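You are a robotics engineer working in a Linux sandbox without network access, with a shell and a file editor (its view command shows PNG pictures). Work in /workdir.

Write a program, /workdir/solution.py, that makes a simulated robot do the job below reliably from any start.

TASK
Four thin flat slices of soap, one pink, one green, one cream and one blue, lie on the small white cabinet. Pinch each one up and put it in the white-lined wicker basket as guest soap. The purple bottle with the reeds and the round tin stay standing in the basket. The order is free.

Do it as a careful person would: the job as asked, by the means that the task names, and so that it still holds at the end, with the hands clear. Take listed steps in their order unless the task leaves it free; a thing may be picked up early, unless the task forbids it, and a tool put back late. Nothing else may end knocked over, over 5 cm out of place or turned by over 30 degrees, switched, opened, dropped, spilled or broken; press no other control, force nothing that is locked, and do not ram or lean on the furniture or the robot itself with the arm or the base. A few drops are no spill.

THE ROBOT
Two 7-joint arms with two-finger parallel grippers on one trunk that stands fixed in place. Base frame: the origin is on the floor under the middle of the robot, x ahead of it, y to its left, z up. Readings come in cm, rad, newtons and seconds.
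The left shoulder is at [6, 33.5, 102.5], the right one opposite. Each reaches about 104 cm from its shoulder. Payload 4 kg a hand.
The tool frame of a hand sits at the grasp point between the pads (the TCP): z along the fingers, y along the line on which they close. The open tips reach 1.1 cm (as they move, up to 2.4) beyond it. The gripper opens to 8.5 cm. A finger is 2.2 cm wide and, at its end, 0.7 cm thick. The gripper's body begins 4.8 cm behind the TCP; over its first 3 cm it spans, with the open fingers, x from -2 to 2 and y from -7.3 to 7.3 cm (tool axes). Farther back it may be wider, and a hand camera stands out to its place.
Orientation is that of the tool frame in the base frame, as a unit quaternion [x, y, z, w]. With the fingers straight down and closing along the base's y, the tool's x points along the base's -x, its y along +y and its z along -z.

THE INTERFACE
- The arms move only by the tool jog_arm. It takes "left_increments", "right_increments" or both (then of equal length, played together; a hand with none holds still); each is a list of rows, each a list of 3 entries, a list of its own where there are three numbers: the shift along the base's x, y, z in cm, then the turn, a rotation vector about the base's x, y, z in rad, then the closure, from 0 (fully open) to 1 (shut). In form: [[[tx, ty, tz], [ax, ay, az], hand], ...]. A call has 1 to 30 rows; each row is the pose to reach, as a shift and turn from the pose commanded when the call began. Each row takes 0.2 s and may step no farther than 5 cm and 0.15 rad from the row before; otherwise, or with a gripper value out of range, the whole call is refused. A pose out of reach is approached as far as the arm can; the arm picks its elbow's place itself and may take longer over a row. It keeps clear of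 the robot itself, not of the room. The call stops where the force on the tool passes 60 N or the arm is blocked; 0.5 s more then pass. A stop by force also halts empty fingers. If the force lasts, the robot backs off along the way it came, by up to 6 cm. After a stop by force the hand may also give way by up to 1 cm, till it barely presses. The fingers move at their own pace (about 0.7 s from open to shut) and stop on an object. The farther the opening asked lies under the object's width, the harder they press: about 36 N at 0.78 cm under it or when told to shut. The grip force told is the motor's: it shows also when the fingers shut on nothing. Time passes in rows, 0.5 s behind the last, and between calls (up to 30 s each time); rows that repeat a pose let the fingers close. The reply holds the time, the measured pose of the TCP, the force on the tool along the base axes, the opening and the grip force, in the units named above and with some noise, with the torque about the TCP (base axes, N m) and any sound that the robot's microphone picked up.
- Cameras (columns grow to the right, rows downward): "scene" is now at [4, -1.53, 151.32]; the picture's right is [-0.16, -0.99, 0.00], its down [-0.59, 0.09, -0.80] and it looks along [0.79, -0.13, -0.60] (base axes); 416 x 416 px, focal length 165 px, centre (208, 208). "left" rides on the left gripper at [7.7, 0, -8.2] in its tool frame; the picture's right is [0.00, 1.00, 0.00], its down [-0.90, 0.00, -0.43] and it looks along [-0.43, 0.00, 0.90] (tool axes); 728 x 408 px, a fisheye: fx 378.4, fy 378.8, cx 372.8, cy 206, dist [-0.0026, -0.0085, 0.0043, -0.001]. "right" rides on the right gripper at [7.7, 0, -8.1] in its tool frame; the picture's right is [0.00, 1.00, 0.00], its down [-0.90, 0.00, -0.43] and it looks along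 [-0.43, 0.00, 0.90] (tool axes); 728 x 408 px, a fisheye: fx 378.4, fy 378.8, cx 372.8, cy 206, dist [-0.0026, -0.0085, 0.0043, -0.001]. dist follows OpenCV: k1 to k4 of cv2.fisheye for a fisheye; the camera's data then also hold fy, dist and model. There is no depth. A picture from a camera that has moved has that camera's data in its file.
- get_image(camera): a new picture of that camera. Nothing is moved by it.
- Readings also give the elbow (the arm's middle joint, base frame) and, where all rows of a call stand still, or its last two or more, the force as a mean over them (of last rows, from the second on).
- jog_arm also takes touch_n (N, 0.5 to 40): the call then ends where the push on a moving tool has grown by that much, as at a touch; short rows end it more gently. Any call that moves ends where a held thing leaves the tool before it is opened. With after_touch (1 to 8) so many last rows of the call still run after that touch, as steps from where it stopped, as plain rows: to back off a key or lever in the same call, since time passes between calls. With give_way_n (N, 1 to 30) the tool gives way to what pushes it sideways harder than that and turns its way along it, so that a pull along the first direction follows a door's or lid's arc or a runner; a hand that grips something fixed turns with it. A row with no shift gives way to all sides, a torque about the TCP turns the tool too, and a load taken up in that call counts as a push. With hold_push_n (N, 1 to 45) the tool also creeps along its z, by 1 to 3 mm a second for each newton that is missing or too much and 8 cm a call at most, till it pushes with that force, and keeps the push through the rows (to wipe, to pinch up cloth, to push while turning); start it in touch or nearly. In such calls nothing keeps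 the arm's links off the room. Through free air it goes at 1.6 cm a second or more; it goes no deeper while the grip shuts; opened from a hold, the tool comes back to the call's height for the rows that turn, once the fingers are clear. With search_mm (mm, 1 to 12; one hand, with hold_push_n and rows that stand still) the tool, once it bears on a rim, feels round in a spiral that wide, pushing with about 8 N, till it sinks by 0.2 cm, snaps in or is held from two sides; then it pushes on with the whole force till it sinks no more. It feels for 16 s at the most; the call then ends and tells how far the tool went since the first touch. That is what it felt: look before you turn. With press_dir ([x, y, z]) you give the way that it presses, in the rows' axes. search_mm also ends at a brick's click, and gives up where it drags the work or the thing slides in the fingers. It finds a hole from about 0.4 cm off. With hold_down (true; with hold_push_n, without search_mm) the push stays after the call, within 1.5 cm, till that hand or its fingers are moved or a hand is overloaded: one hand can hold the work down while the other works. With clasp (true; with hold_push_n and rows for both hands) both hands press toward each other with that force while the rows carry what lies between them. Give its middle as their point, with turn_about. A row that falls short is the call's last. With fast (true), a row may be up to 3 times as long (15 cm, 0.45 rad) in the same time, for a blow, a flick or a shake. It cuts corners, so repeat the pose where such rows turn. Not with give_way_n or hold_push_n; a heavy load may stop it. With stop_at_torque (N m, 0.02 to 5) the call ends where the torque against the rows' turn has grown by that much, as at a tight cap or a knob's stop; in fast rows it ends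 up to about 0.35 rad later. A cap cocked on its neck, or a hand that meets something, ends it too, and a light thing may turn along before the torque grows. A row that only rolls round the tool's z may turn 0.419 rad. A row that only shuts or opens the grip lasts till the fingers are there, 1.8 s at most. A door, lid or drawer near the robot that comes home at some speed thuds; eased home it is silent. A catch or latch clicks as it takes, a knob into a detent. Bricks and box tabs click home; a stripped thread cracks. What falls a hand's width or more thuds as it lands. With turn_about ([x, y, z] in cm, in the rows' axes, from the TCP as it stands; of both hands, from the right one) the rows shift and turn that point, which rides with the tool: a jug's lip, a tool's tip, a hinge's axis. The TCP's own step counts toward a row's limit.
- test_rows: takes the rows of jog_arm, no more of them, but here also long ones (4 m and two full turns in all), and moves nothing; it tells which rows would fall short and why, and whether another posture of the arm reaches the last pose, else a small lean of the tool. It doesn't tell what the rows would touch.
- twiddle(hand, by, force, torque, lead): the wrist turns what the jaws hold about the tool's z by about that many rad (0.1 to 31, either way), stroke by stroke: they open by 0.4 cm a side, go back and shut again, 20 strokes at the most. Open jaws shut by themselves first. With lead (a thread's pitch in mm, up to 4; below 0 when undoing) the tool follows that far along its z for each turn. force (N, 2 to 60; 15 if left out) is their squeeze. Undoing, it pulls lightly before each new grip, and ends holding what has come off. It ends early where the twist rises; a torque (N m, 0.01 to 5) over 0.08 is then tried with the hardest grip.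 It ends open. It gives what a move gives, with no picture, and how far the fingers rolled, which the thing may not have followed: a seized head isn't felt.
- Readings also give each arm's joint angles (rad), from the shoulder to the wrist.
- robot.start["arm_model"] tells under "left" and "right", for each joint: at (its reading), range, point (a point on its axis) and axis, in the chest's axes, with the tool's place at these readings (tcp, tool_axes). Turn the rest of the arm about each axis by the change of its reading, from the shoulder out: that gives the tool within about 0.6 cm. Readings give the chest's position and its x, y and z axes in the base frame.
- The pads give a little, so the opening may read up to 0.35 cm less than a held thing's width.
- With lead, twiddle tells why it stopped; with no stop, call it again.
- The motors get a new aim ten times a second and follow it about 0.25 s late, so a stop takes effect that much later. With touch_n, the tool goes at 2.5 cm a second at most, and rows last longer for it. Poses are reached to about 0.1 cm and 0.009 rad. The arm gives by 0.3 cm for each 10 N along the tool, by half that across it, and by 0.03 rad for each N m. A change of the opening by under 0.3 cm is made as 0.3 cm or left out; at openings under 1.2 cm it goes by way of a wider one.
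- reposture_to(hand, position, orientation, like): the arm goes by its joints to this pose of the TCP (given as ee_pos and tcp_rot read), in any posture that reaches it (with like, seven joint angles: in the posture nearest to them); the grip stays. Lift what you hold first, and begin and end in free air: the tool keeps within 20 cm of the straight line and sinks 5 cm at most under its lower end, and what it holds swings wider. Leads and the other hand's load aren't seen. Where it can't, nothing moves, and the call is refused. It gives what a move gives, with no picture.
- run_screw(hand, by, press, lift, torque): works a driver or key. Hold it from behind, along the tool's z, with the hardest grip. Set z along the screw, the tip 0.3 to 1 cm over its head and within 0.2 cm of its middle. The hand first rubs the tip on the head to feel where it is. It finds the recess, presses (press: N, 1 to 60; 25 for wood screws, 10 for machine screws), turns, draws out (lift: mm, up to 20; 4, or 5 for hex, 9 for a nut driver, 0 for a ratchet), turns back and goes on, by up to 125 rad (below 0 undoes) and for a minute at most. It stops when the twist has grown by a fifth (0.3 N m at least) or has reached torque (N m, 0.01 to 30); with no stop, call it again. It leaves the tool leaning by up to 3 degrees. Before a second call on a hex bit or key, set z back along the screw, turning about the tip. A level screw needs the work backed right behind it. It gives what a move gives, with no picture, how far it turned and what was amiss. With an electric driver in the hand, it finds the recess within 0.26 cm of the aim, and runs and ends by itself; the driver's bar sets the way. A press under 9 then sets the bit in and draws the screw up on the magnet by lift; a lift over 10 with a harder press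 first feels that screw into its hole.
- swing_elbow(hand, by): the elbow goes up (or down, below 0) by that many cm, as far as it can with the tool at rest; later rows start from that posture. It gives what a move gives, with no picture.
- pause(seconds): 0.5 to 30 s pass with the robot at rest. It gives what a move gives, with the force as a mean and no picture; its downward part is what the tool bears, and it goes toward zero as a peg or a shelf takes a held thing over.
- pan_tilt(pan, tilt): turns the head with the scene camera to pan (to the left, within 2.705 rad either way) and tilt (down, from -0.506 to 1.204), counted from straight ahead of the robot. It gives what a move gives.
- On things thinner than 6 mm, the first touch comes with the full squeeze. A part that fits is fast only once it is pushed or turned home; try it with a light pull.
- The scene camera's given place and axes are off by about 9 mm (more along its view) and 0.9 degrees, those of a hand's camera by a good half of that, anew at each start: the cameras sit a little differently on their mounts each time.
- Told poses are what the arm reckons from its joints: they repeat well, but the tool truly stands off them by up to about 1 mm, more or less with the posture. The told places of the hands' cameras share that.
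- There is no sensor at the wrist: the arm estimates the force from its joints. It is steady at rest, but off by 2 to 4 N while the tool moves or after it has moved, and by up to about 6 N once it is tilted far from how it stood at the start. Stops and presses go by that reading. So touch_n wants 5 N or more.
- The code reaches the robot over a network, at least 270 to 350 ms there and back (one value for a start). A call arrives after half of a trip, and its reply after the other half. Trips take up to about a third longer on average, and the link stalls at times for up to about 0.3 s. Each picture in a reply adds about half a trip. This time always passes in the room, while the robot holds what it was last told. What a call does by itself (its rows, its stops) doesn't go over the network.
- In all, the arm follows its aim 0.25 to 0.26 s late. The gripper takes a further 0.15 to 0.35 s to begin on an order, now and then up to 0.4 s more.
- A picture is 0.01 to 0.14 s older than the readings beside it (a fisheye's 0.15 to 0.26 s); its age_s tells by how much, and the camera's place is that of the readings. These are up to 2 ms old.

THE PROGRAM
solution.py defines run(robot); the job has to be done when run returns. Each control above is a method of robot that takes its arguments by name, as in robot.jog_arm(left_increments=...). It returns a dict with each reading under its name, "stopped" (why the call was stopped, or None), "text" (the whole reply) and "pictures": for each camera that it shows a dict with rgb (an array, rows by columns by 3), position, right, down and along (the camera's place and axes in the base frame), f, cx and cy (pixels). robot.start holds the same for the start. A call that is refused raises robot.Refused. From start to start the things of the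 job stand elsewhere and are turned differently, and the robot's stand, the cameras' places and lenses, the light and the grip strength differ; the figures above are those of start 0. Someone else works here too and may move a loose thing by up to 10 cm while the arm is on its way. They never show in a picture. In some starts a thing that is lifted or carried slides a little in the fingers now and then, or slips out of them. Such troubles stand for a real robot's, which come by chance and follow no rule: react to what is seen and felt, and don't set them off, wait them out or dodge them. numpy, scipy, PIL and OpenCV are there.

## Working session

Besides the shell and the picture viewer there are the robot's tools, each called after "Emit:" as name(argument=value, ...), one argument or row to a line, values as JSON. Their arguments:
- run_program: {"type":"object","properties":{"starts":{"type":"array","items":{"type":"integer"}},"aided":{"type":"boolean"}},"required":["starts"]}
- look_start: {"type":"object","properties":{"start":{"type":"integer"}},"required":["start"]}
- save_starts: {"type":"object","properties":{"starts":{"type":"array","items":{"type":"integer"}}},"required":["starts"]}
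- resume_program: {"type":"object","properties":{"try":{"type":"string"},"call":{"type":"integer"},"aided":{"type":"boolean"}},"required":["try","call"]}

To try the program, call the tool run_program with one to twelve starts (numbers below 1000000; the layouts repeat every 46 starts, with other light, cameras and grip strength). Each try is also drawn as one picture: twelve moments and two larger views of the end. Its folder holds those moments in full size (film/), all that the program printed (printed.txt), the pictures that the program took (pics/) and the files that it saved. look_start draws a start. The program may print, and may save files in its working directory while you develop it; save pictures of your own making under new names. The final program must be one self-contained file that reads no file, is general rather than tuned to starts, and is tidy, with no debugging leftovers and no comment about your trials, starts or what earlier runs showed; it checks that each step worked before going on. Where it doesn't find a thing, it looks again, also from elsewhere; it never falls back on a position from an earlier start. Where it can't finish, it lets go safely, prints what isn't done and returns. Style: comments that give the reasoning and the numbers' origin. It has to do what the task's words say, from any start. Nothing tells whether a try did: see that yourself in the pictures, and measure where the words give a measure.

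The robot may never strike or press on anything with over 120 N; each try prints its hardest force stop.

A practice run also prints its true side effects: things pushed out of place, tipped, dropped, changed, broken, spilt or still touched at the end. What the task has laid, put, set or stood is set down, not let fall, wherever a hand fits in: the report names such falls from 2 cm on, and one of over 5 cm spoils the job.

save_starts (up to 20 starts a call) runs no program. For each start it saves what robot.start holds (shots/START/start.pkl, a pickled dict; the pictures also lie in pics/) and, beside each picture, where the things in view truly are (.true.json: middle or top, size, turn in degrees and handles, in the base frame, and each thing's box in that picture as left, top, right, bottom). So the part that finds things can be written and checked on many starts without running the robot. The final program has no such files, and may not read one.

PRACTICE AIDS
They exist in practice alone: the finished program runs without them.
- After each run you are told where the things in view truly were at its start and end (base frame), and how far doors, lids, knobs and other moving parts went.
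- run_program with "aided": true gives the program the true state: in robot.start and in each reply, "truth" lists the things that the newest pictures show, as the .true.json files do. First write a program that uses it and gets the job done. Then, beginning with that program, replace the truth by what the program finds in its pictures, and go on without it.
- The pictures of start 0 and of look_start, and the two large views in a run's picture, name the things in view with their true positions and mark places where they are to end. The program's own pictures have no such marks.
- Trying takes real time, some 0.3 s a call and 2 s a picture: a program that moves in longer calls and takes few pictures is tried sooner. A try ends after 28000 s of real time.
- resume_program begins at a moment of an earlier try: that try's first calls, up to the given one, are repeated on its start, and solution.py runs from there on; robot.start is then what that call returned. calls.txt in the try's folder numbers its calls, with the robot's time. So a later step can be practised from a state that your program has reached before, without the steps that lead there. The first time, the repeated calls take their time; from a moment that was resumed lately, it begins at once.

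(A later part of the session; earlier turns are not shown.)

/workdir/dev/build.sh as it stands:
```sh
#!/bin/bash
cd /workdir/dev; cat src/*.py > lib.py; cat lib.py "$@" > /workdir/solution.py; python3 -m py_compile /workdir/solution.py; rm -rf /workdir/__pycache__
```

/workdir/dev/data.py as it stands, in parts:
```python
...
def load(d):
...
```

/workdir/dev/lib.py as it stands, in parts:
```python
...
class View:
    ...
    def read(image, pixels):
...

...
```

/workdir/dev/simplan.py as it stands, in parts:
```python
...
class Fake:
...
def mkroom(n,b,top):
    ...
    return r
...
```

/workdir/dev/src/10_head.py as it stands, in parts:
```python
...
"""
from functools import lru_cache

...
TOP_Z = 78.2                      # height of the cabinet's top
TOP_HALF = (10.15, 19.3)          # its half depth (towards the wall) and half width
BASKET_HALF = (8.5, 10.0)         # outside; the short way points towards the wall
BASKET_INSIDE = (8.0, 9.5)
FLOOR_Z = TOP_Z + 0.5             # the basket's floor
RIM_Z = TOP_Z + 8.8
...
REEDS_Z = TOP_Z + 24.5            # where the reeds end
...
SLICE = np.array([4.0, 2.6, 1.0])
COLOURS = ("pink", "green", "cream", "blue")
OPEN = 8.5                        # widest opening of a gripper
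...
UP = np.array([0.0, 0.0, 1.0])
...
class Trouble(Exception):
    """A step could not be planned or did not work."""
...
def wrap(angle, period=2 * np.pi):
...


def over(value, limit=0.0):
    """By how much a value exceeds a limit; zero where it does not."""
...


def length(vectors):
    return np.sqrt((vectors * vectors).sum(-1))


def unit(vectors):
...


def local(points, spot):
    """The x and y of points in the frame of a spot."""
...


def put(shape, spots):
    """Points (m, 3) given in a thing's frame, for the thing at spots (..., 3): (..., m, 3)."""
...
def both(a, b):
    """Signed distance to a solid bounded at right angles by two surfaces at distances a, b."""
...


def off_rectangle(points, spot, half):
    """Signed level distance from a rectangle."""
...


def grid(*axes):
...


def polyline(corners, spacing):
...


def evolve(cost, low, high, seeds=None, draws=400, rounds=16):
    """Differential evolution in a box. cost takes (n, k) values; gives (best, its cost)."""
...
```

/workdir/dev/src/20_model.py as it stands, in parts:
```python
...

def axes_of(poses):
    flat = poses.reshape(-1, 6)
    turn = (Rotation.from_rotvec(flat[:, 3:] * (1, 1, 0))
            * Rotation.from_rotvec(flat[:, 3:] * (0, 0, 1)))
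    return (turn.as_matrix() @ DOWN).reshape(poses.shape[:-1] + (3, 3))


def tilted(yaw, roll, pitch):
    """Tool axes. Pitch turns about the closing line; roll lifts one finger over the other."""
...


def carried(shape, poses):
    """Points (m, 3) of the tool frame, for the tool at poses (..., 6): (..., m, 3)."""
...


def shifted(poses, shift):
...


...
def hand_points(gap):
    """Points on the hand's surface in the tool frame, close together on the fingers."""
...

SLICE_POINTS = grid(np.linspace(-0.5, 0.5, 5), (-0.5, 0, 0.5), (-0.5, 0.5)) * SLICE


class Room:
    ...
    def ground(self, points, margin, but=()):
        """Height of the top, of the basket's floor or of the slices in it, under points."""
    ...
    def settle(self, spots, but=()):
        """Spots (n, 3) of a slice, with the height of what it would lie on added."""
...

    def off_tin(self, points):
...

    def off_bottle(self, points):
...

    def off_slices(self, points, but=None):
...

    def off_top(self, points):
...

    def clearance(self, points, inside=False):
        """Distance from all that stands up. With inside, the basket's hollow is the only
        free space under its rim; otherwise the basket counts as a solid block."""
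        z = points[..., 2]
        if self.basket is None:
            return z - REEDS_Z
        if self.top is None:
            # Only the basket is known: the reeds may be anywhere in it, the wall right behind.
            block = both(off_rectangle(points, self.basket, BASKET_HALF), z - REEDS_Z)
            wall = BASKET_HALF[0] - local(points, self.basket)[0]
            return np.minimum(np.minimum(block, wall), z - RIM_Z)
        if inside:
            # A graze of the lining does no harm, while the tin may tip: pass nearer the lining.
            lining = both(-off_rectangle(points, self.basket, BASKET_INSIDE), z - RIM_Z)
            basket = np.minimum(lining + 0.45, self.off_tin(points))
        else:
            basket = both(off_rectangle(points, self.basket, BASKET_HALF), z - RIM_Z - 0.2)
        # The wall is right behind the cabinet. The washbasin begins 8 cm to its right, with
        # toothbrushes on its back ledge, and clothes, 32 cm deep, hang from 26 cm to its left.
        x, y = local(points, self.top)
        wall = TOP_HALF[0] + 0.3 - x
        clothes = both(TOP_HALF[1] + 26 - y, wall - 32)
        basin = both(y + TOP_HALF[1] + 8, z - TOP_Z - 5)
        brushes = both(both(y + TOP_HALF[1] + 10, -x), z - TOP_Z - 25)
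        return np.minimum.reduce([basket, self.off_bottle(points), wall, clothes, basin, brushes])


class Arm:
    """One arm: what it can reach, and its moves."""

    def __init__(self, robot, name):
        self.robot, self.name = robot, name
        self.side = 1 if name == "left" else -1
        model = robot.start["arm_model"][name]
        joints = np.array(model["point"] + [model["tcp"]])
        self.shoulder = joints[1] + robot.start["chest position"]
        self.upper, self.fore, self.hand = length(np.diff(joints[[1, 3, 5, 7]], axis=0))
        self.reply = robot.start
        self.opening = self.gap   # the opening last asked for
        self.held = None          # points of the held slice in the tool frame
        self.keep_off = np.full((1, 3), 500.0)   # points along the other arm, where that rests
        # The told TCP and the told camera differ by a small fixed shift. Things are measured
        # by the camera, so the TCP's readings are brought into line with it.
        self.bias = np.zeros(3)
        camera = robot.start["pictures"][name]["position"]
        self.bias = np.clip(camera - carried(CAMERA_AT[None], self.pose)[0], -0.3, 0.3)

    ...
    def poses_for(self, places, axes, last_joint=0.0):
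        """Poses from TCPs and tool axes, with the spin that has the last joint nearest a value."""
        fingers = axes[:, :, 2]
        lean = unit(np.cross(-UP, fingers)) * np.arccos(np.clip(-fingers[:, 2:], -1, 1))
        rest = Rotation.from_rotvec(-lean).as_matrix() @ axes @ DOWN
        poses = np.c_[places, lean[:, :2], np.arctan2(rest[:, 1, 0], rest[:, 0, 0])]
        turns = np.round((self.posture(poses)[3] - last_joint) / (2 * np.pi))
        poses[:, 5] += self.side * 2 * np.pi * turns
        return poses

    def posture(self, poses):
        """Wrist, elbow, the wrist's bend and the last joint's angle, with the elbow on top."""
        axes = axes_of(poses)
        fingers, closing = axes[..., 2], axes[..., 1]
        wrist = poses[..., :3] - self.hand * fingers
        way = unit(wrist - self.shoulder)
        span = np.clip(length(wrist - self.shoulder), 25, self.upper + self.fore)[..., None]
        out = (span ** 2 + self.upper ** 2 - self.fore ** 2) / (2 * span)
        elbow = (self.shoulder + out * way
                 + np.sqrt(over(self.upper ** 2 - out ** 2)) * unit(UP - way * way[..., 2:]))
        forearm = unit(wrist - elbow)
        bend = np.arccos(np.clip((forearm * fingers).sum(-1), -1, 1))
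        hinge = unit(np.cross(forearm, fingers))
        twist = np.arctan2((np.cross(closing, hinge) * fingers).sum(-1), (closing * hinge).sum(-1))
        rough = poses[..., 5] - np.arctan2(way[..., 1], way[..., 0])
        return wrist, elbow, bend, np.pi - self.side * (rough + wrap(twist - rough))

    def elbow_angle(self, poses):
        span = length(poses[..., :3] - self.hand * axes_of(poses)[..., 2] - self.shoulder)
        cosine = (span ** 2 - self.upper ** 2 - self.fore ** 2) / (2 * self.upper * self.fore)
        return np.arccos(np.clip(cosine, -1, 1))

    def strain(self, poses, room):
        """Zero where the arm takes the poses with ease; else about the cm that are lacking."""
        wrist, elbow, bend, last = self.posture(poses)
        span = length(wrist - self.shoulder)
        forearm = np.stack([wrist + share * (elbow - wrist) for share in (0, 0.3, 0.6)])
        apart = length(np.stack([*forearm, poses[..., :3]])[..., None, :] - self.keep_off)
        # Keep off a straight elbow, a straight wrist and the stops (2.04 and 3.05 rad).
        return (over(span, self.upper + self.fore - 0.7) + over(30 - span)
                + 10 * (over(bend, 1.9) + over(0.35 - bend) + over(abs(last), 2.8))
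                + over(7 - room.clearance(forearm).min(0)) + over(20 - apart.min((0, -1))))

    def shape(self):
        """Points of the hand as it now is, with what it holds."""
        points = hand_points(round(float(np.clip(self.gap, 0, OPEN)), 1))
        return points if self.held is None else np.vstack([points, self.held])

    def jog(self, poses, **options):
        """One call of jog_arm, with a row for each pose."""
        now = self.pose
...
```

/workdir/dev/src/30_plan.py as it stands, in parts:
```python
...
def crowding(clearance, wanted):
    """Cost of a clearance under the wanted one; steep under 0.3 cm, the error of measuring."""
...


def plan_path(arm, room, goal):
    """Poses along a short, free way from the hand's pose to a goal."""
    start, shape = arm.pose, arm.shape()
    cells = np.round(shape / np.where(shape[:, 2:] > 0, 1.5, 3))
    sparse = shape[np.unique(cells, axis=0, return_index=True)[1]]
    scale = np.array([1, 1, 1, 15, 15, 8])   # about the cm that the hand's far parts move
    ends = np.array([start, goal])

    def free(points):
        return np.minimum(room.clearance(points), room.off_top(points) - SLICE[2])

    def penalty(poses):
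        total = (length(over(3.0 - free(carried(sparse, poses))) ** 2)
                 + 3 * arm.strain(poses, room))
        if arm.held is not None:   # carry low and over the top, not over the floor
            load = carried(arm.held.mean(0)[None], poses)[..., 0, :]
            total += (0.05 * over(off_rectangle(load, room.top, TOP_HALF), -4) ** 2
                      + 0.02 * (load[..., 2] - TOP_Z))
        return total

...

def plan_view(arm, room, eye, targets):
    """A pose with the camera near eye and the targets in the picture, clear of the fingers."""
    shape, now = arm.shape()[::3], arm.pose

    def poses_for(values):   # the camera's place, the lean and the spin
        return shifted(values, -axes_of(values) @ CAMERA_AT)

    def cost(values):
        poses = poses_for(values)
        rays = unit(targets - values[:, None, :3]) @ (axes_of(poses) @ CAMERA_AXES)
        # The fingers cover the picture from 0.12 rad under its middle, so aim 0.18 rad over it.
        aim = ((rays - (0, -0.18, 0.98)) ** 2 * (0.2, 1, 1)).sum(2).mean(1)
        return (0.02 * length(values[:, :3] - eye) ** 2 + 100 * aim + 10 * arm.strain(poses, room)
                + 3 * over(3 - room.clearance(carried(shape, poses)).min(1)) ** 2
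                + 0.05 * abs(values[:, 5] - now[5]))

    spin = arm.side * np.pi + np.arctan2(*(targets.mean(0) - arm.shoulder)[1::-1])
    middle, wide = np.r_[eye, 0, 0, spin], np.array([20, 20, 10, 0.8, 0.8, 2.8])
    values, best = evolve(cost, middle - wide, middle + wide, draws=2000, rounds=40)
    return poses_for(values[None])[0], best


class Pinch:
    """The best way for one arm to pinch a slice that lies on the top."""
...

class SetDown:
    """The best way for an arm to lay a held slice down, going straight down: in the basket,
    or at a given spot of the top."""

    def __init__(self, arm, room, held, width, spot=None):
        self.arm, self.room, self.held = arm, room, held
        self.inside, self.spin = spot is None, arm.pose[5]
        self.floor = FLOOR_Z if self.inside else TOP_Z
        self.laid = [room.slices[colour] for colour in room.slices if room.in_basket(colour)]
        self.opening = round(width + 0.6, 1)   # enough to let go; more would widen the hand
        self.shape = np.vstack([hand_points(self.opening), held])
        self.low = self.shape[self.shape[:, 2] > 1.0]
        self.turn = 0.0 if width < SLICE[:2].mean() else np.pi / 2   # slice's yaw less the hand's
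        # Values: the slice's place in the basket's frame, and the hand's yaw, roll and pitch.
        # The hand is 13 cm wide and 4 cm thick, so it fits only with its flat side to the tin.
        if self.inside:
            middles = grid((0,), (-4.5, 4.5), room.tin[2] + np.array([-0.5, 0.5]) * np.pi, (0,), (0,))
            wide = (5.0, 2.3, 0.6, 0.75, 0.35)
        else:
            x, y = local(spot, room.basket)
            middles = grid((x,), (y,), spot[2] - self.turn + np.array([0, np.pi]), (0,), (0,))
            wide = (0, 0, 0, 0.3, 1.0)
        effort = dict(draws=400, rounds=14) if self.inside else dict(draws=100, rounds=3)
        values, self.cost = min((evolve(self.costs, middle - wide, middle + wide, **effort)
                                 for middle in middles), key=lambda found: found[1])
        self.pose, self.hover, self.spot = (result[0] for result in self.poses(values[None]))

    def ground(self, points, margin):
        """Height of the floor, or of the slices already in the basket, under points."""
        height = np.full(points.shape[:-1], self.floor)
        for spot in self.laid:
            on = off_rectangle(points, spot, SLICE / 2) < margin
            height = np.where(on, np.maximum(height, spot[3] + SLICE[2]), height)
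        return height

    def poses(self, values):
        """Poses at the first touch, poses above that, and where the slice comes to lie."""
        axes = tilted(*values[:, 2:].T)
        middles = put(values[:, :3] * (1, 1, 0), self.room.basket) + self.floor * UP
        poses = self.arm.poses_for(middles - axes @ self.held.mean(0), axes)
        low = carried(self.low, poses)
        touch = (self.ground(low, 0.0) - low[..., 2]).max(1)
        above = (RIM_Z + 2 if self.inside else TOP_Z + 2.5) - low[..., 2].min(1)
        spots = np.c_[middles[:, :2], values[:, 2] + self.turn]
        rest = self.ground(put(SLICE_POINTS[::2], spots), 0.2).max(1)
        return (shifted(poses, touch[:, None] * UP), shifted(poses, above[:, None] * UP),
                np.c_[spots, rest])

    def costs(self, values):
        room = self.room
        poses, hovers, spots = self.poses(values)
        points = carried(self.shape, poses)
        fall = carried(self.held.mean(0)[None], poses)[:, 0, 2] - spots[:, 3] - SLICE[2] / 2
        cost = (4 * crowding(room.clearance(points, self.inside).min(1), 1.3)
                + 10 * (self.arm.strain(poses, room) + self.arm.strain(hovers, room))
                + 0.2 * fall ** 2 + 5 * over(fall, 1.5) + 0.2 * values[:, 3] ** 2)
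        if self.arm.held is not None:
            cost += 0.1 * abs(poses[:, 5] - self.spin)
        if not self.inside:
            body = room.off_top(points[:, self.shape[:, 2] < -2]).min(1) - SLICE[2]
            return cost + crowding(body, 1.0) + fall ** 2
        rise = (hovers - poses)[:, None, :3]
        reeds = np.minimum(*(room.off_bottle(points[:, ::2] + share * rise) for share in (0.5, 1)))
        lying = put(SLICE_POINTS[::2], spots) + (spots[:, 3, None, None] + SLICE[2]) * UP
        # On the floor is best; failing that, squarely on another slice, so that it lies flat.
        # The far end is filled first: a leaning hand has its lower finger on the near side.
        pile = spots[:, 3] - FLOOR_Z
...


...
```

```bash
cd /workdir/dev && python3 - <<'E'
s=open('src/20_model.py').read()

# --- clearance with partial knowledge
old=s[s.index("    def clearance(self"):s.index("class Arm:")]
new='''    def clearance(self, points, inside=False):
        """Distance from all that stands up. With inside, the basket's hollow is the only
        free space under its rim; otherwise the basket counts as a solid block."""
        z = points[..., 2]
        if self.tin is None:   # the basket's contents are not known: the reeds may be anywhere
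            things = [both(off_rectangle(points, self.basket, BASKET_HALF), z - REEDS_Z), z - RIM_Z]
        elif inside:
            # A graze of the lining does no harm, while the tin may tip: pass nearer the lining.
            lining = both(-off_rectangle(points, self.basket, BASKET_INSIDE), z - RIM_Z)
            things = [lining + 0.45, self.off_tin(points), self.off_bottle(points)]
        else:
            things = [both(off_rectangle(points, self.basket, BASKET_HALF), z - RIM_Z - 0.2),
                      self.off_bottle(points)]
        # The wall is right behind the cabinet. The washbasin begins 8 cm to its right, with
        # toothbrushes on its back ledge, and clothes, 32 cm deep, hang from 26 cm to its left.
        x, y = local(points, self.basket if self.top is None else self.top)
        wall = (BASKET_HALF[0] - 1.0 if self.top is None else TOP_HALF[0] + 0.3) - x
        clothes = both(TOP_HALF[1] + 26 - y, wall - 32)
        basin = both(y + TOP_HALF[1] + 8, z - TOP_Z - 5)
        brushes = both(both(y + TOP_HALF[1] + 10, -x), z - TOP_Z - 25)
        return np.minimum.reduce([*things, wall, clothes, basin, brushes])


'''
s=s.replace(old,new)

old=s[s.index("    def posture(self"):]
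new='''    def posture(self, poses):
        """Wrist, elbow and the last joint's angle, with the elbow on top."""
        axes = axes_of(poses)
        fingers, closing = axes[..., 2], axes[..., 1]
        wrist = poses[..., :3] - self.hand * fingers
        way = unit(wrist - self.shoulder)
        span = np.clip(length(wrist - self.shoulder), 25, self.upper + self.fore)[..., None]
        out = (span ** 2 + self.upper ** 2 - self.fore ** 2) / (2 * span)
        elbow = (self.shoulder + out * way
                 + np.sqrt(over(self.upper ** 2 - out ** 2)) * unit(UP - way * way[..., 2:]))
        hinge = unit(np.cross(wrist - elbow, fingers))
        twist = np.arctan2(dot(np.cross(closing, hinge), fingers), dot(closing, hinge))
        rough = poses[..., 5] - np.arctan2(way[..., 1], way[..., 0])
        return wrist, elbow, np.pi - self.side * (rough + wrap(twist - rough))

    def elbow_angle(self, poses):
        span = length(poses[..., :3] - self.hand * axes_of(poses)[..., 2] - self.shoulder)
        cosine = (span ** 2 - self.upper ** 2 - self.fore ** 2) / (2 * self.upper * self.fore)
        return np.arccos(np.clip(cosine, -1, 1))

    def strain(self, poses, room):
        """Zero where the arm takes the poses with ease; else about the cm that are lacking."""
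        wrist, elbow, last = self.posture(poses)
        span, ahead = length(wrist - self.shoulder), unit((wrist - self.shoulder) * (1, 1, 0))
        forearm, fingers = unit(wrist - elbow), unit(poses[..., :3] - wrist)
        bend = np.arccos(dot(forearm, fingers))
        nod = dot(np.cross(forearm, fingers), np.cross(UP, ahead))
        bones = np.stack([wrist + share * (elbow - wrist) for share in (0, 0.3, 0.6)])
        apart = length(np.stack([*bones, poses[..., :3]])[..., None, :] - self.keep_off)
        # A straight elbow, a straight wrist or an upright upper arm would let the joints beside
        # them spin round. The wrist's stops lie at 2.04 and 3.05 rad.
        return (over(span, self.upper + self.fore - 0.7) + 10 * over(0.3 - nod)
                + 0.5 * over(5 - dot(elbow - self.shoulder, ahead))
                + over(30 - span) + 10 * (over(bend, 1.9) + over(abs(last), 2.75))
                + over(7 - room.clearance(bones).min(0)) + over(20 - apart.min((0, -1))))

    def shape(self):
        """Points of the hand as it now is, with what it holds."""
        points = hand_points(round(float(np.clip(self.gap, 0, OPEN)), 1))
        return points if self.load is None else np.vstack([points, self.load.points])

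    def rows(self, poses):
        now = self.pose
        turns = Rotation.from_matrix(axes_of(poses) @ axes_of(now).T).as_rotvec()
        closure = float(np.clip(1 - self.opening / OPEN, 0, 1))
        return {f"{self.name}_increments": [[(pose - now)[:3].tolist(), turn.tolist(), closure]
                                            for pose, turn in zip(poses, turns)]}

    def jog(self, poses, **options):
        """One call of jog_arm, with a row for each pose; tells why it stopped early, if it did."""
        self.reply = self.robot.jog_arm(**self.rows(poses), **options)
        return self.reply["stopped"]

    def check_reach(self, poses):
        """An arm that falls short leaves the planned way, so ask first. The plans have the
        elbow on top; where it has sunk to one side, raising it brings the poses into reach."""
        for _ in range(3):
            if "short" not in self.robot.test_rows(**self.rows(poses))["text"]:
                return
            self.reply = self.robot.swing_elbow(hand=self.name, by=5)
        raise Trouble(f"a pose is out of the {self.name} arm's reach")

    def move(self, *corners, step=2.5):
        """Go through poses in straight lines, about step cm a row, easing in and out."""
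        path = polyline([self.pose, *corners], 0.1)
        moves = np.diff(path, axis=0)
        turn = length(moves[:, 3:5]) + abs(moves[:, 5])
        # A nearly straight elbow has to swing fast for a small move; it gets the time for that.
        swing = abs(np.diff(self.elbow_angle(path)))
        needs = np.max([length(moves[:, :3]) / step, turn / 0.12, swing / (0.04 * step)], 0)
        marks = np.r_[0, np.cumsum(needs)]
        count = int(np.ceil(marks[-1])) + 2
        pace = np.minimum(np.minimum(np.arange(count), np.arange(count)[::-1]) + 1, 3)
        at = np.cumsum(pace) / pace.sum() * marks[-1]
        rows = np.stack([np.interp(at, marks, column) for column in path.T], -1)
        for part in np.array_split(rows, int(np.ceil(count / 24))):   # under half a turn a call
            self.check_reach(part)
            stopped = self.jog(part)
            if stopped or length((self.pose - part[-1]) * POSE_SCALE) > 1.5:
                raise Trouble(f"the {self.name} hand did not arrive: {stopped or 'it fell short'}")

    def feel(self, goal, beyond):
        """Approach a pose at which the hand or its load should touch down, and go on by up to
        beyond cm till it does. Tells how far over the pose the hand has stopped."""
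        self.check_reach(goal[None])
        # The force reads up to 4 N off in motion. Over the last 1.2 cm, rows of 0.1 cm and the
        # lag of 0.25 s add only about 4 N to the 6 N that count as a touch.
        back = self.pose - goal
        for end, step, force in ((goal + 1.2 * back / max(back[2], 1.2), 0.35, 8),
                                 (goal - beyond * back / max(back[2], 1.2), 0.1, 6)):
            count = int(np.clip(np.ceil(length(end[:3] - self.pose[:3]) / step), 1, 30))
            if self.jog(np.linspace(self.pose, end, count + 1)[1:], touch_n=force):
                break
        return self.pose[2] - goal[2]

    def grip(self, opening):
        self.opening = opening
        self.jog(np.repeat(self.pose[None], 3, 0))
'''
s=s.replace(old,new)
s=s.replace("self.posture(poses)[3] - last_joint","self.posture(poses)[2] - last_joint")
s=s.replace("        self.held = None          # points of the held slice in the tool frame\n","        self.load = None          # the slice between the fingers\n        self.rest = None          # the pose in which it waits while the other arm works\n")
open('src/20_model.py','w').write(s)

h=open('src/10_head.py').read()
h=h.replace('''def length(vectors):
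    return np.sqrt((vectors * vectors).sum(-1))
''','''def dot(a, b):
    return (a * b).sum(-1)


def length(vectors):
    return np.sqrt(dot(vectors, vectors))
''')
open('src/10_head.py','w').write(h)
s=open('src/20_model.py').read()
s=s.replace('''
def axes_of(poses):''','''
POSE_SCALE = np.array([1, 1, 1, 15, 15, 8])   # about the cm that the hand's far parts move by each


def axes_of(poses):''',1)
s=s.replace('''SLICE_POINTS = grid(np.linspace(-0.5, 0.5, 5), (-0.5, 0, 0.5), (-0.5, 0.5)) * SLICE
''','''SLICE_POINTS = grid(np.linspace(-0.5, 0.5, 5), (-0.5, 0, 0.5), (-0.5, 0.5)) * SLICE
Load = namedtuple("Load", "colour width points")   # a held slice; its points in the tool frame
''')
open('src/20_model.py','w').write(s)
h=open('src/10_head.py').read().replace("from functools import lru_cache","from collections import Counter, namedtuple\nfrom functools import lru_cache")
open('src/10_head.py','w').write(h)

# ---------------- planning
s=open('src/30_plan.py').read()
s=s.replace("    scale = np.array([1, 1, 1, 15, 15, 8])   # about the cm that the hand's far parts move\n","")
a=s.index("def plan_path"); b=s.index("def plan_view")
import re
s=s[:a]+re.sub(r'\bscale\b','POSE_SCALE',s[a:b]).replace("arm.held.mean","arm.load.points.mean").replace("arm.held","arm.load")+s[b:]
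old=s[s.index("class SetDown:"):]
new='''class SetDown:
    """The best way for an arm to lay its load down: in the basket, or at a spot of the top."""

    def __init__(self, arm, room, load, spot=None):
        self.arm, self.room, self.inside = arm, room, spot is None
        self.middle, self.spin = load.points.mean(0), arm.pose[5]
        self.opening = round(load.width + 0.6, 1)   # enough to let go; more would widen the hand
        self.shape = np.vstack([hand_points(self.opening), load.points])
        self.low = self.shape[self.shape[:, 2] > 1.0]
        self.turn = 0.0 if load.width < SLICE[0] else np.pi / 2   # slice's yaw less the hand's
        # Values: the slice's place in the basket's frame, and the hand's yaw, roll and pitch.
        # The hand is 13 cm wide and 4 cm thick, so it fits only with its flat side to the tin.
        if self.inside:
            yaws = room.tin[2] + np.array([-0.5, 0.5]) * np.pi
            middles, wide = grid((0,), (-4.5, 4.5), yaws, (0,), (0,)), (5.0, 2.3, 0.6, 0.75, 0.35)
        else:
            (x, y), yaws = local(spot, room.basket), spot[2] - self.turn + np.array([0, np.pi])
            middles, wide = grid((x,), (y,), yaws, (0,), (0,)), (0, 0, 0, 0.3, 1.0)
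        effort = dict(draws=400, rounds=14) if self.inside else dict(draws=100, rounds=3)
        values, self.cost = min((evolve(self.costs, middle - wide, middle + wide, **effort)
                                 for middle in middles), key=lambda found: found[1])
        self.pose, self.hover, self.spot = (result[0] for result in self.poses(values[None]))

    def poses(self, values):
        """Poses at the first touch, poses above that, and where the slice comes to lie."""
        room, axes = self.room, tilted(*values[:, 2:].T)
        middles = put(values[:, :3] * (1, 1, 0), room.basket) + TOP_Z * UP
        poses = self.arm.poses_for(middles - axes @ self.middle, axes)
        low = carried(self.low, poses)
        touch = (room.ground(low, 0.0) - low[..., 2]).max(1, keepdims=True)
        poses = shifted(poses, touch * UP)
        # The hand tapers and the walls are upright, so any way out between straight up and
        # back along the fingers is free. Halfway between them costs the least reach.
        way = UP - axes[:, :, 2]
        rise = (RIM_Z + 2 if self.inside else TOP_Z + 2.5) - touch - low[..., 2:].min(1)
        return (poses, shifted(poses, rise * way / way[:, 2:]),
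                room.settle(np.c_[middles[:, :2], values[:, 2] + self.turn]))

    def costs(self, values):
        room = self.room
        poses, hovers, spots = self.poses(values)
        points = carried(self.shape, poses)
        fall = carried(self.middle[None], poses)[:, 0, 2] - spots[:, 3] - SLICE[2] / 2
        cost = (4 * crowding(room.clearance(points, self.inside).min(1), 1.3)
                + 10 * (self.arm.strain(poses, room) + self.arm.strain(hovers, room))
                + 0.2 * fall ** 2 + 5 * over(fall, 1.5) + 0.2 * values[:, 3] ** 2)
        if self.arm.load is not None:   # a short turn keeps the slice in the air less long
            cost += 0.1 * abs(poses[:, 5] - self.spin)
        if not self.inside:
            body = room.off_top(points[:, self.shape[:, 2] < -2]).min(1) - SLICE[2]
            return cost + crowding(body, 1.0) + fall ** 2
        rise = (hovers - poses)[:, None, :3]
        halfway, above = (points[:, ::2] + share * rise for share in (0.5, 1))
        lying = put(SLICE_POINTS[::2], spots) + (spots[:, 3, None, None] + SLICE[2]) * UP
        # On the floor is best; failing that, squarely on another slice, so that it lies flat.
        # The far end is filled first: a leaning hand has its lower finger on the near side.
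        pile = spots[:, 3] - FLOOR_Z
        uneven = (abs(room.ground(lying, 0.3) - spots[:, 3:]) > 0.1).mean(1)
        return (cost + crowding(room.off_bottle(halfway).min(1), 1.5)
                + crowding(room.clearance(above).min(1), 1.5)
                + crowding(room.clearance(lying, inside=True).min(1), 1.0)
                + 0.8 * pile + 0.6 * pile ** 2 + 3 * uneven + 0.25 * (5.0 - values[:, 0]))


def plan_relay(giver, taker, room):
    """Where one hand can lay its load on the top, so that a hand takes it well from there."""
    places = put(grid(np.linspace(-1, 1, 7) * (TOP_HALF[0] - 3),
                      np.linspace(-1, 1, 14) * (TOP_HALF[1] - 3), (TOP_Z,)), room.top)
    places = places[(room.clearance(places) > 3.5) & (room.off_slices(places) > 3.5)]
    options = []
    for place in sorted(places, key=lambda point: length(point - taker.shoulder))[:6]:
        # A slice that points at the taker's shoulder lets its fingers lean without roll.
        towards = np.arctan2(*(place - taker.shoulder)[1::-1])
        for yaw in towards + taker.side * np.array([0.0, 0.45]):
            spot = np.r_[place[:2], yaw, TOP_Z]
            down = SetDown(giver, room, giver.load, spot)
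            pinch = Pinch(taker, room, giver.load.colour, spot, (0, 2))
            options.append((down.cost + pinch.cost, down))
    if not options:
        raise Trouble("no room on the top to lay a slice down")
    return min(options, key=lambda option: option[0])[1]


'''
s=s.replace(old,new)
open('src/30_plan.py','w').write(s)
E
./build.sh
cat > t5.py <<'E'
from simplan import *
for n,b,top in [(2,(86.7,4.5),(83.85,-.5,0)),(31,(85.3,4.5),(83.85,-.5,0)),(14,(81.7,-.5),(78.85,-5.5,0)),(5,(80.8,9.5),(78.85,4.55,0)),(0,(71.5,4.5),(73.65,-.3,0)),(10,(60.5,9.5),(63.7,4.55,0))]:
    rb=Fake(n); room=mkroom(n,b,top); a=Arm(rb,'left'); print(n)
    for c in COLOURS:
        t=time.time(); s=SetDown(a,room,Load(c,2.6,SLICE_POINTS+(0,0,2.05)))
        print('  set %.2f clr %.2f'%(s.cost,room.clearance(carried(s.shape,s.pose),True).min()),np.array(local(s.spot,room.basket)),s.spot[3],np.degrees(s.pose[3:]).round(),'fall %.2f'%(carried(s.middle[None],s.pose)[0,2]-s.spot[3]-.5),'elbow',a.elbow_angle(np.array([s.pose,s.hover])),'t %.1f'%(time.time()-t))
        room.slices[c]=s.spot
E
python3 t5.py
```

```text
2
  set 0.51 clr 1.15 [4.33 6.36] 78.7 [  1. -29.  87.] fall 0.99 elbow [0.29 0.41] t 0.8
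  set 1.72 clr 1.23 [4.26 6.45] 79.7 [  0. -28. 271.] fall 0.56 elbow [0.28 0.39] t 0.8
  set 3.62 clr 0.74 [2.09 5.63] 78.7 [ -5. -23. 268.] fall 1.56 elbow [0.28 0.32] t 0.8
  set 4.31 clr 1.26 [4.25 6.36] 80.7 [ -0. -29. 270.] fall 0.58 elbow [0.29 0.38] t 0.8
31
  set 0.36 clr 1.16 [4.67 4.83] 78.7 [ -5. -26. 258.] fall 0.88 elbow [0.28 0.39] t 0.8
  set 1.44 clr 1.16 [2.52 6.67] 78.7 [  1. -23. 272.] fall 0.75 elbow [0.28 0.29] t 0.8
  set 1.72 clr 1.23 [4.61 4.96] 79.7 [ -5. -26. 259.] fall 0.89 elbow [0.29 0.38] t 0.8
  set 2.71 clr 1.21 [2.62 6.66] 79.7 [  1. -24. 272.] fall 0.48 elbow [0.34 0.36] t 0.8
14
  set 0.39 clr 1.25 [4.12 6.26] 78.7 [ -1. -23. 270.] fall 0.79 elbow [0.39 0.41] t 0.8
  set 1.72 clr 1.27 [4.06 6.06] 79.7 [ -1. -23. 268.] fall 0.48 elbow [0.38 0.39] t 0.8
  set 4.32 clr 1.26 [4.13 6.12] 80.7 [ -1. -26. 267.] fall 0.52 elbow [0.53 0.55] t 0.8
  set 8.11 clr 1.27 [4.18 6.32] 81.7 [ -0. -27. 270.] fall 0.53 elbow [0.53 0.54] t 0.8
5
  set 0.28 clr 1.26 [4.53 6.03] 78.7 [ -2. -23. 271.] fall 0.80 elbow [0.78 0.79] t 0.8
  set 0.91 clr 1.23 [1.6 6.5] 78.7 [ -0. -12. 271.] fall 0.39 elbow [0.45 0.3 ] t 0.8
  set 1.66 clr 1.26 [4.6  6.22] 79.7 [  0. -23. 272.] fall 0.77 elbow [0.73 0.73] t 0.8
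  set 2.27 clr 1.28 [1.66 6.61] 79.7 [  0. -14. 273.] fall 0.30 elbow [0.55 0.46] t 0.8
0
  set 0.26 clr 1.28 [4.6  6.46] 78.7 [ -0. -23. 273.] fall 0.79 elbow [1.18 1.16] t 0.8
  set 0.89 clr 1.26 [1.64 6.48] 78.7 [ -1. -11. 273.] fall 0.46 elbow [0.97 0.88] t 0.8
  set 1.66 clr 1.22 [4.84 6.6 ] 79.7 [  0. -31. 274.] fall 0.82 elbow [1.35 1.37] t 0.8
  set 2.21 clr 1.29 [1.86 6.57] 79.7 [  0. -14. 273.] fall 0.31 elbow [1.04 0.98] t 0.8
10
  set 0.30 clr 1.25 [4.43 5.56] 78.7 [ -3. -23. 264.] fall 0.76 elbow [1.69 1.67] t 0.8
  set 0.92 clr 1.26 [1.56 6.28] 78.7 [  0. -10. 264.] fall 0.47 elbow [1.52 1.44] t 0.8
  set 1.81 clr 1.29 [3.62 5.66] 79.7 [ -1. -16. 263.] fall 0.49 elbow [1.56 1.5 ] t 0.8
  set 2.01 clr 1.08 [-1.41  6.52] 78.7 [  2.   4. 262.] fall 1.05 elbow [1.29 1.16] t 0.8
```

```bash
cd /workdir/dev && python3 - <<'E'
s=open('src/20_model.py').read()
old=s[s.index("        return (over(span, self.upper"):s.index("    def shape(self)")]
new='''        spare = self.upper + self.fore - span
        return (over(0.4 - spare) + 0.06 * over(1.2 - spare) + 10 * over(0.3 - nod)
                + 0.5 * over(5 - dot(elbow - self.shoulder, ahead))
                + over(30 - span) + 10 * (over(bend, 1.9) + over(abs(last), 2.75))
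                + over(7 - room.clearance(bones).min(0)) + over(20 - apart.min((0, -1))))

'''
s=s.replace(old,new); open('src/20_model.py','w').write(s)
s=open('src/30_plan.py').read()
old=s[s.index("        # The hand is 13 cm wide"):s.index("        else:\n            (x, y), yaws")]
new='''        if self.inside:
            # The hand is 13 cm wide and 4 cm thick. It fits only with its flat side to the tin,
            # on the side away from the bottle; there is room for three slices in a row.
            side = np.sign(local(room.tin, room.basket)[1] - local(room.bottle, room.basket)[1])
            yaws = room.tin[2] + np.array([-0.5, 0.5]) * np.pi
            middles = grid((-2.0, 1.0, 4.0), (5.0 * side,), yaws, (0,), (0,))
            # It leans so that its widest part, 11 cm up, is midway between the walls.
            middles[:, 3] = -middles[:, 0] / 11 * np.sin(middles[:, 2] - room.basket[2])
            wide = (1.6, 2.2, 0.5, 0.3, 0.3)
'''
s=s.replace(old,new); open('src/30_plan.py','w').write(s)
E
./build.sh; python3 t5.py
```

```text
2
  set 0.56 clr 1.13 [4.39 6.52] 78.7 [  4. -31.  84.] fall 1.09 elbow [0.37 0.49] t 1.3
  set 1.73 clr 1.22 [4.34 6.53] 79.7 [  1. -30. 270.] fall 0.63 elbow [0.37 0.48] t 1.3
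  set 3.73 clr 0.65 [1.65 5.73] 78.7 [-11. -22.  95.] fall 1.51 elbow [0.34 0.38] t 1.3
  set 3.81 clr 0.94 [2.13 5.75] 79.7 [ -9. -23.  95.] fall 0.85 elbow [0.37 0.41] t 1.3
31
  set 0.37 clr 1.16 [4.71 5.29] 78.7 [ -4. -27. 264.] fall 0.93 elbow [0.37 0.46] t 1.2
  set 1.60 clr 1.26 [4.63 5.55] 79.7 [ -3. -27. 264.] fall 0.54 elbow [0.38 0.46] t 1.2
  set 1.95 clr 1.15 [2.55 6.29] 78.7 [ -1. -24. 268.] fall 1.43 elbow [0.39 0.41] t 1.3
  set 3.03 clr 1.18 [2.42 6.12] 79.7 [ -4. -22. 272.] fall 0.62 elbow [0.36 0.37] t 1.3
14
  set 0.39 clr 1.24 [4.11 6.29] 78.7 [ -1. -23. 270.] fall 0.78 elbow [0.38 0.39] t 1.3
  set 1.71 clr 1.27 [4.11 6.39] 79.7 [  0. -24. 270.] fall 0.48 elbow [0.38 0.39] t 1.3
  set 1.96 clr 0.99 [1.15 5.8 ] 78.7 [ -7. -16. 268.] fall 1.50 elbow [0.4  0.33] t 1.3
  set 2.83 clr 0.99 [1.17 5.79] 79.7 [ -7. -17. 269.] fall 0.59 elbow [0.42 0.37] t 1.4
5
  set 0.26 clr 1.26 [4.62 6.45] 78.7 [ -0. -23. 273.] fall 0.78 elbow [0.76 0.76] t 1.2
  set 0.90 clr 1.22 [1.64 6.5 ] 78.7 [ -1. -12. 272.] fall 0.38 elbow [0.5  0.37] t 1.3
  set 1.63 clr 1.25 [4.84 6.63] 79.7 [  1. -31. 273.] fall 0.78 elbow [0.99 1.03] t 1.3
  set 2.20 clr 1.29 [1.9  6.65] 79.7 [  1. -14. 273.] fall 0.30 elbow [0.52 0.41] t 1.4
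0
  set 0.28 clr 1.29 [4.46 6.46] 78.7 [  0. -22. 272.] fall 0.75 elbow [1.16 1.14] t 1.3
  set 0.93 clr 1.27 [1.49 6.43] 78.7 [ -1.  -9. 271.] fall 0.50 elbow [0.93 0.83] t 1.3
  set 1.65 clr 1.28 [4.6  6.66] 79.7 [  1. -23. 273.] fall 0.76 elbow [1.15 1.13] t 1.3
  set 2.02 clr 1.06 [-1.4   6.84] 78.7 [ -0.   3. 271.] fall 0.98 elbow [0.63 0.38] t 1.3
10
  set 0.26 clr 1.26 [4.62 6.46] 78.7 [ -0. -23. 273.] fall 0.78 elbow [1.69 1.66] t 1.2
  set 0.89 clr 1.27 [1.68 6.66] 78.7 [  0.  -9. 274.] fall 0.49 elbow [1.49 1.41] t 1.2
  set 1.65 clr 1.27 [4.6  6.57] 79.7 [  1. -23. 273.] fall 0.75 elbow [1.67 1.63] t 1.3
  set 2.02 clr 1.03 [-1.44  6.66] 78.7 [ -0.  -1. 267.] fall 0.81 elbow [1.43 1.33] t 1.3
```

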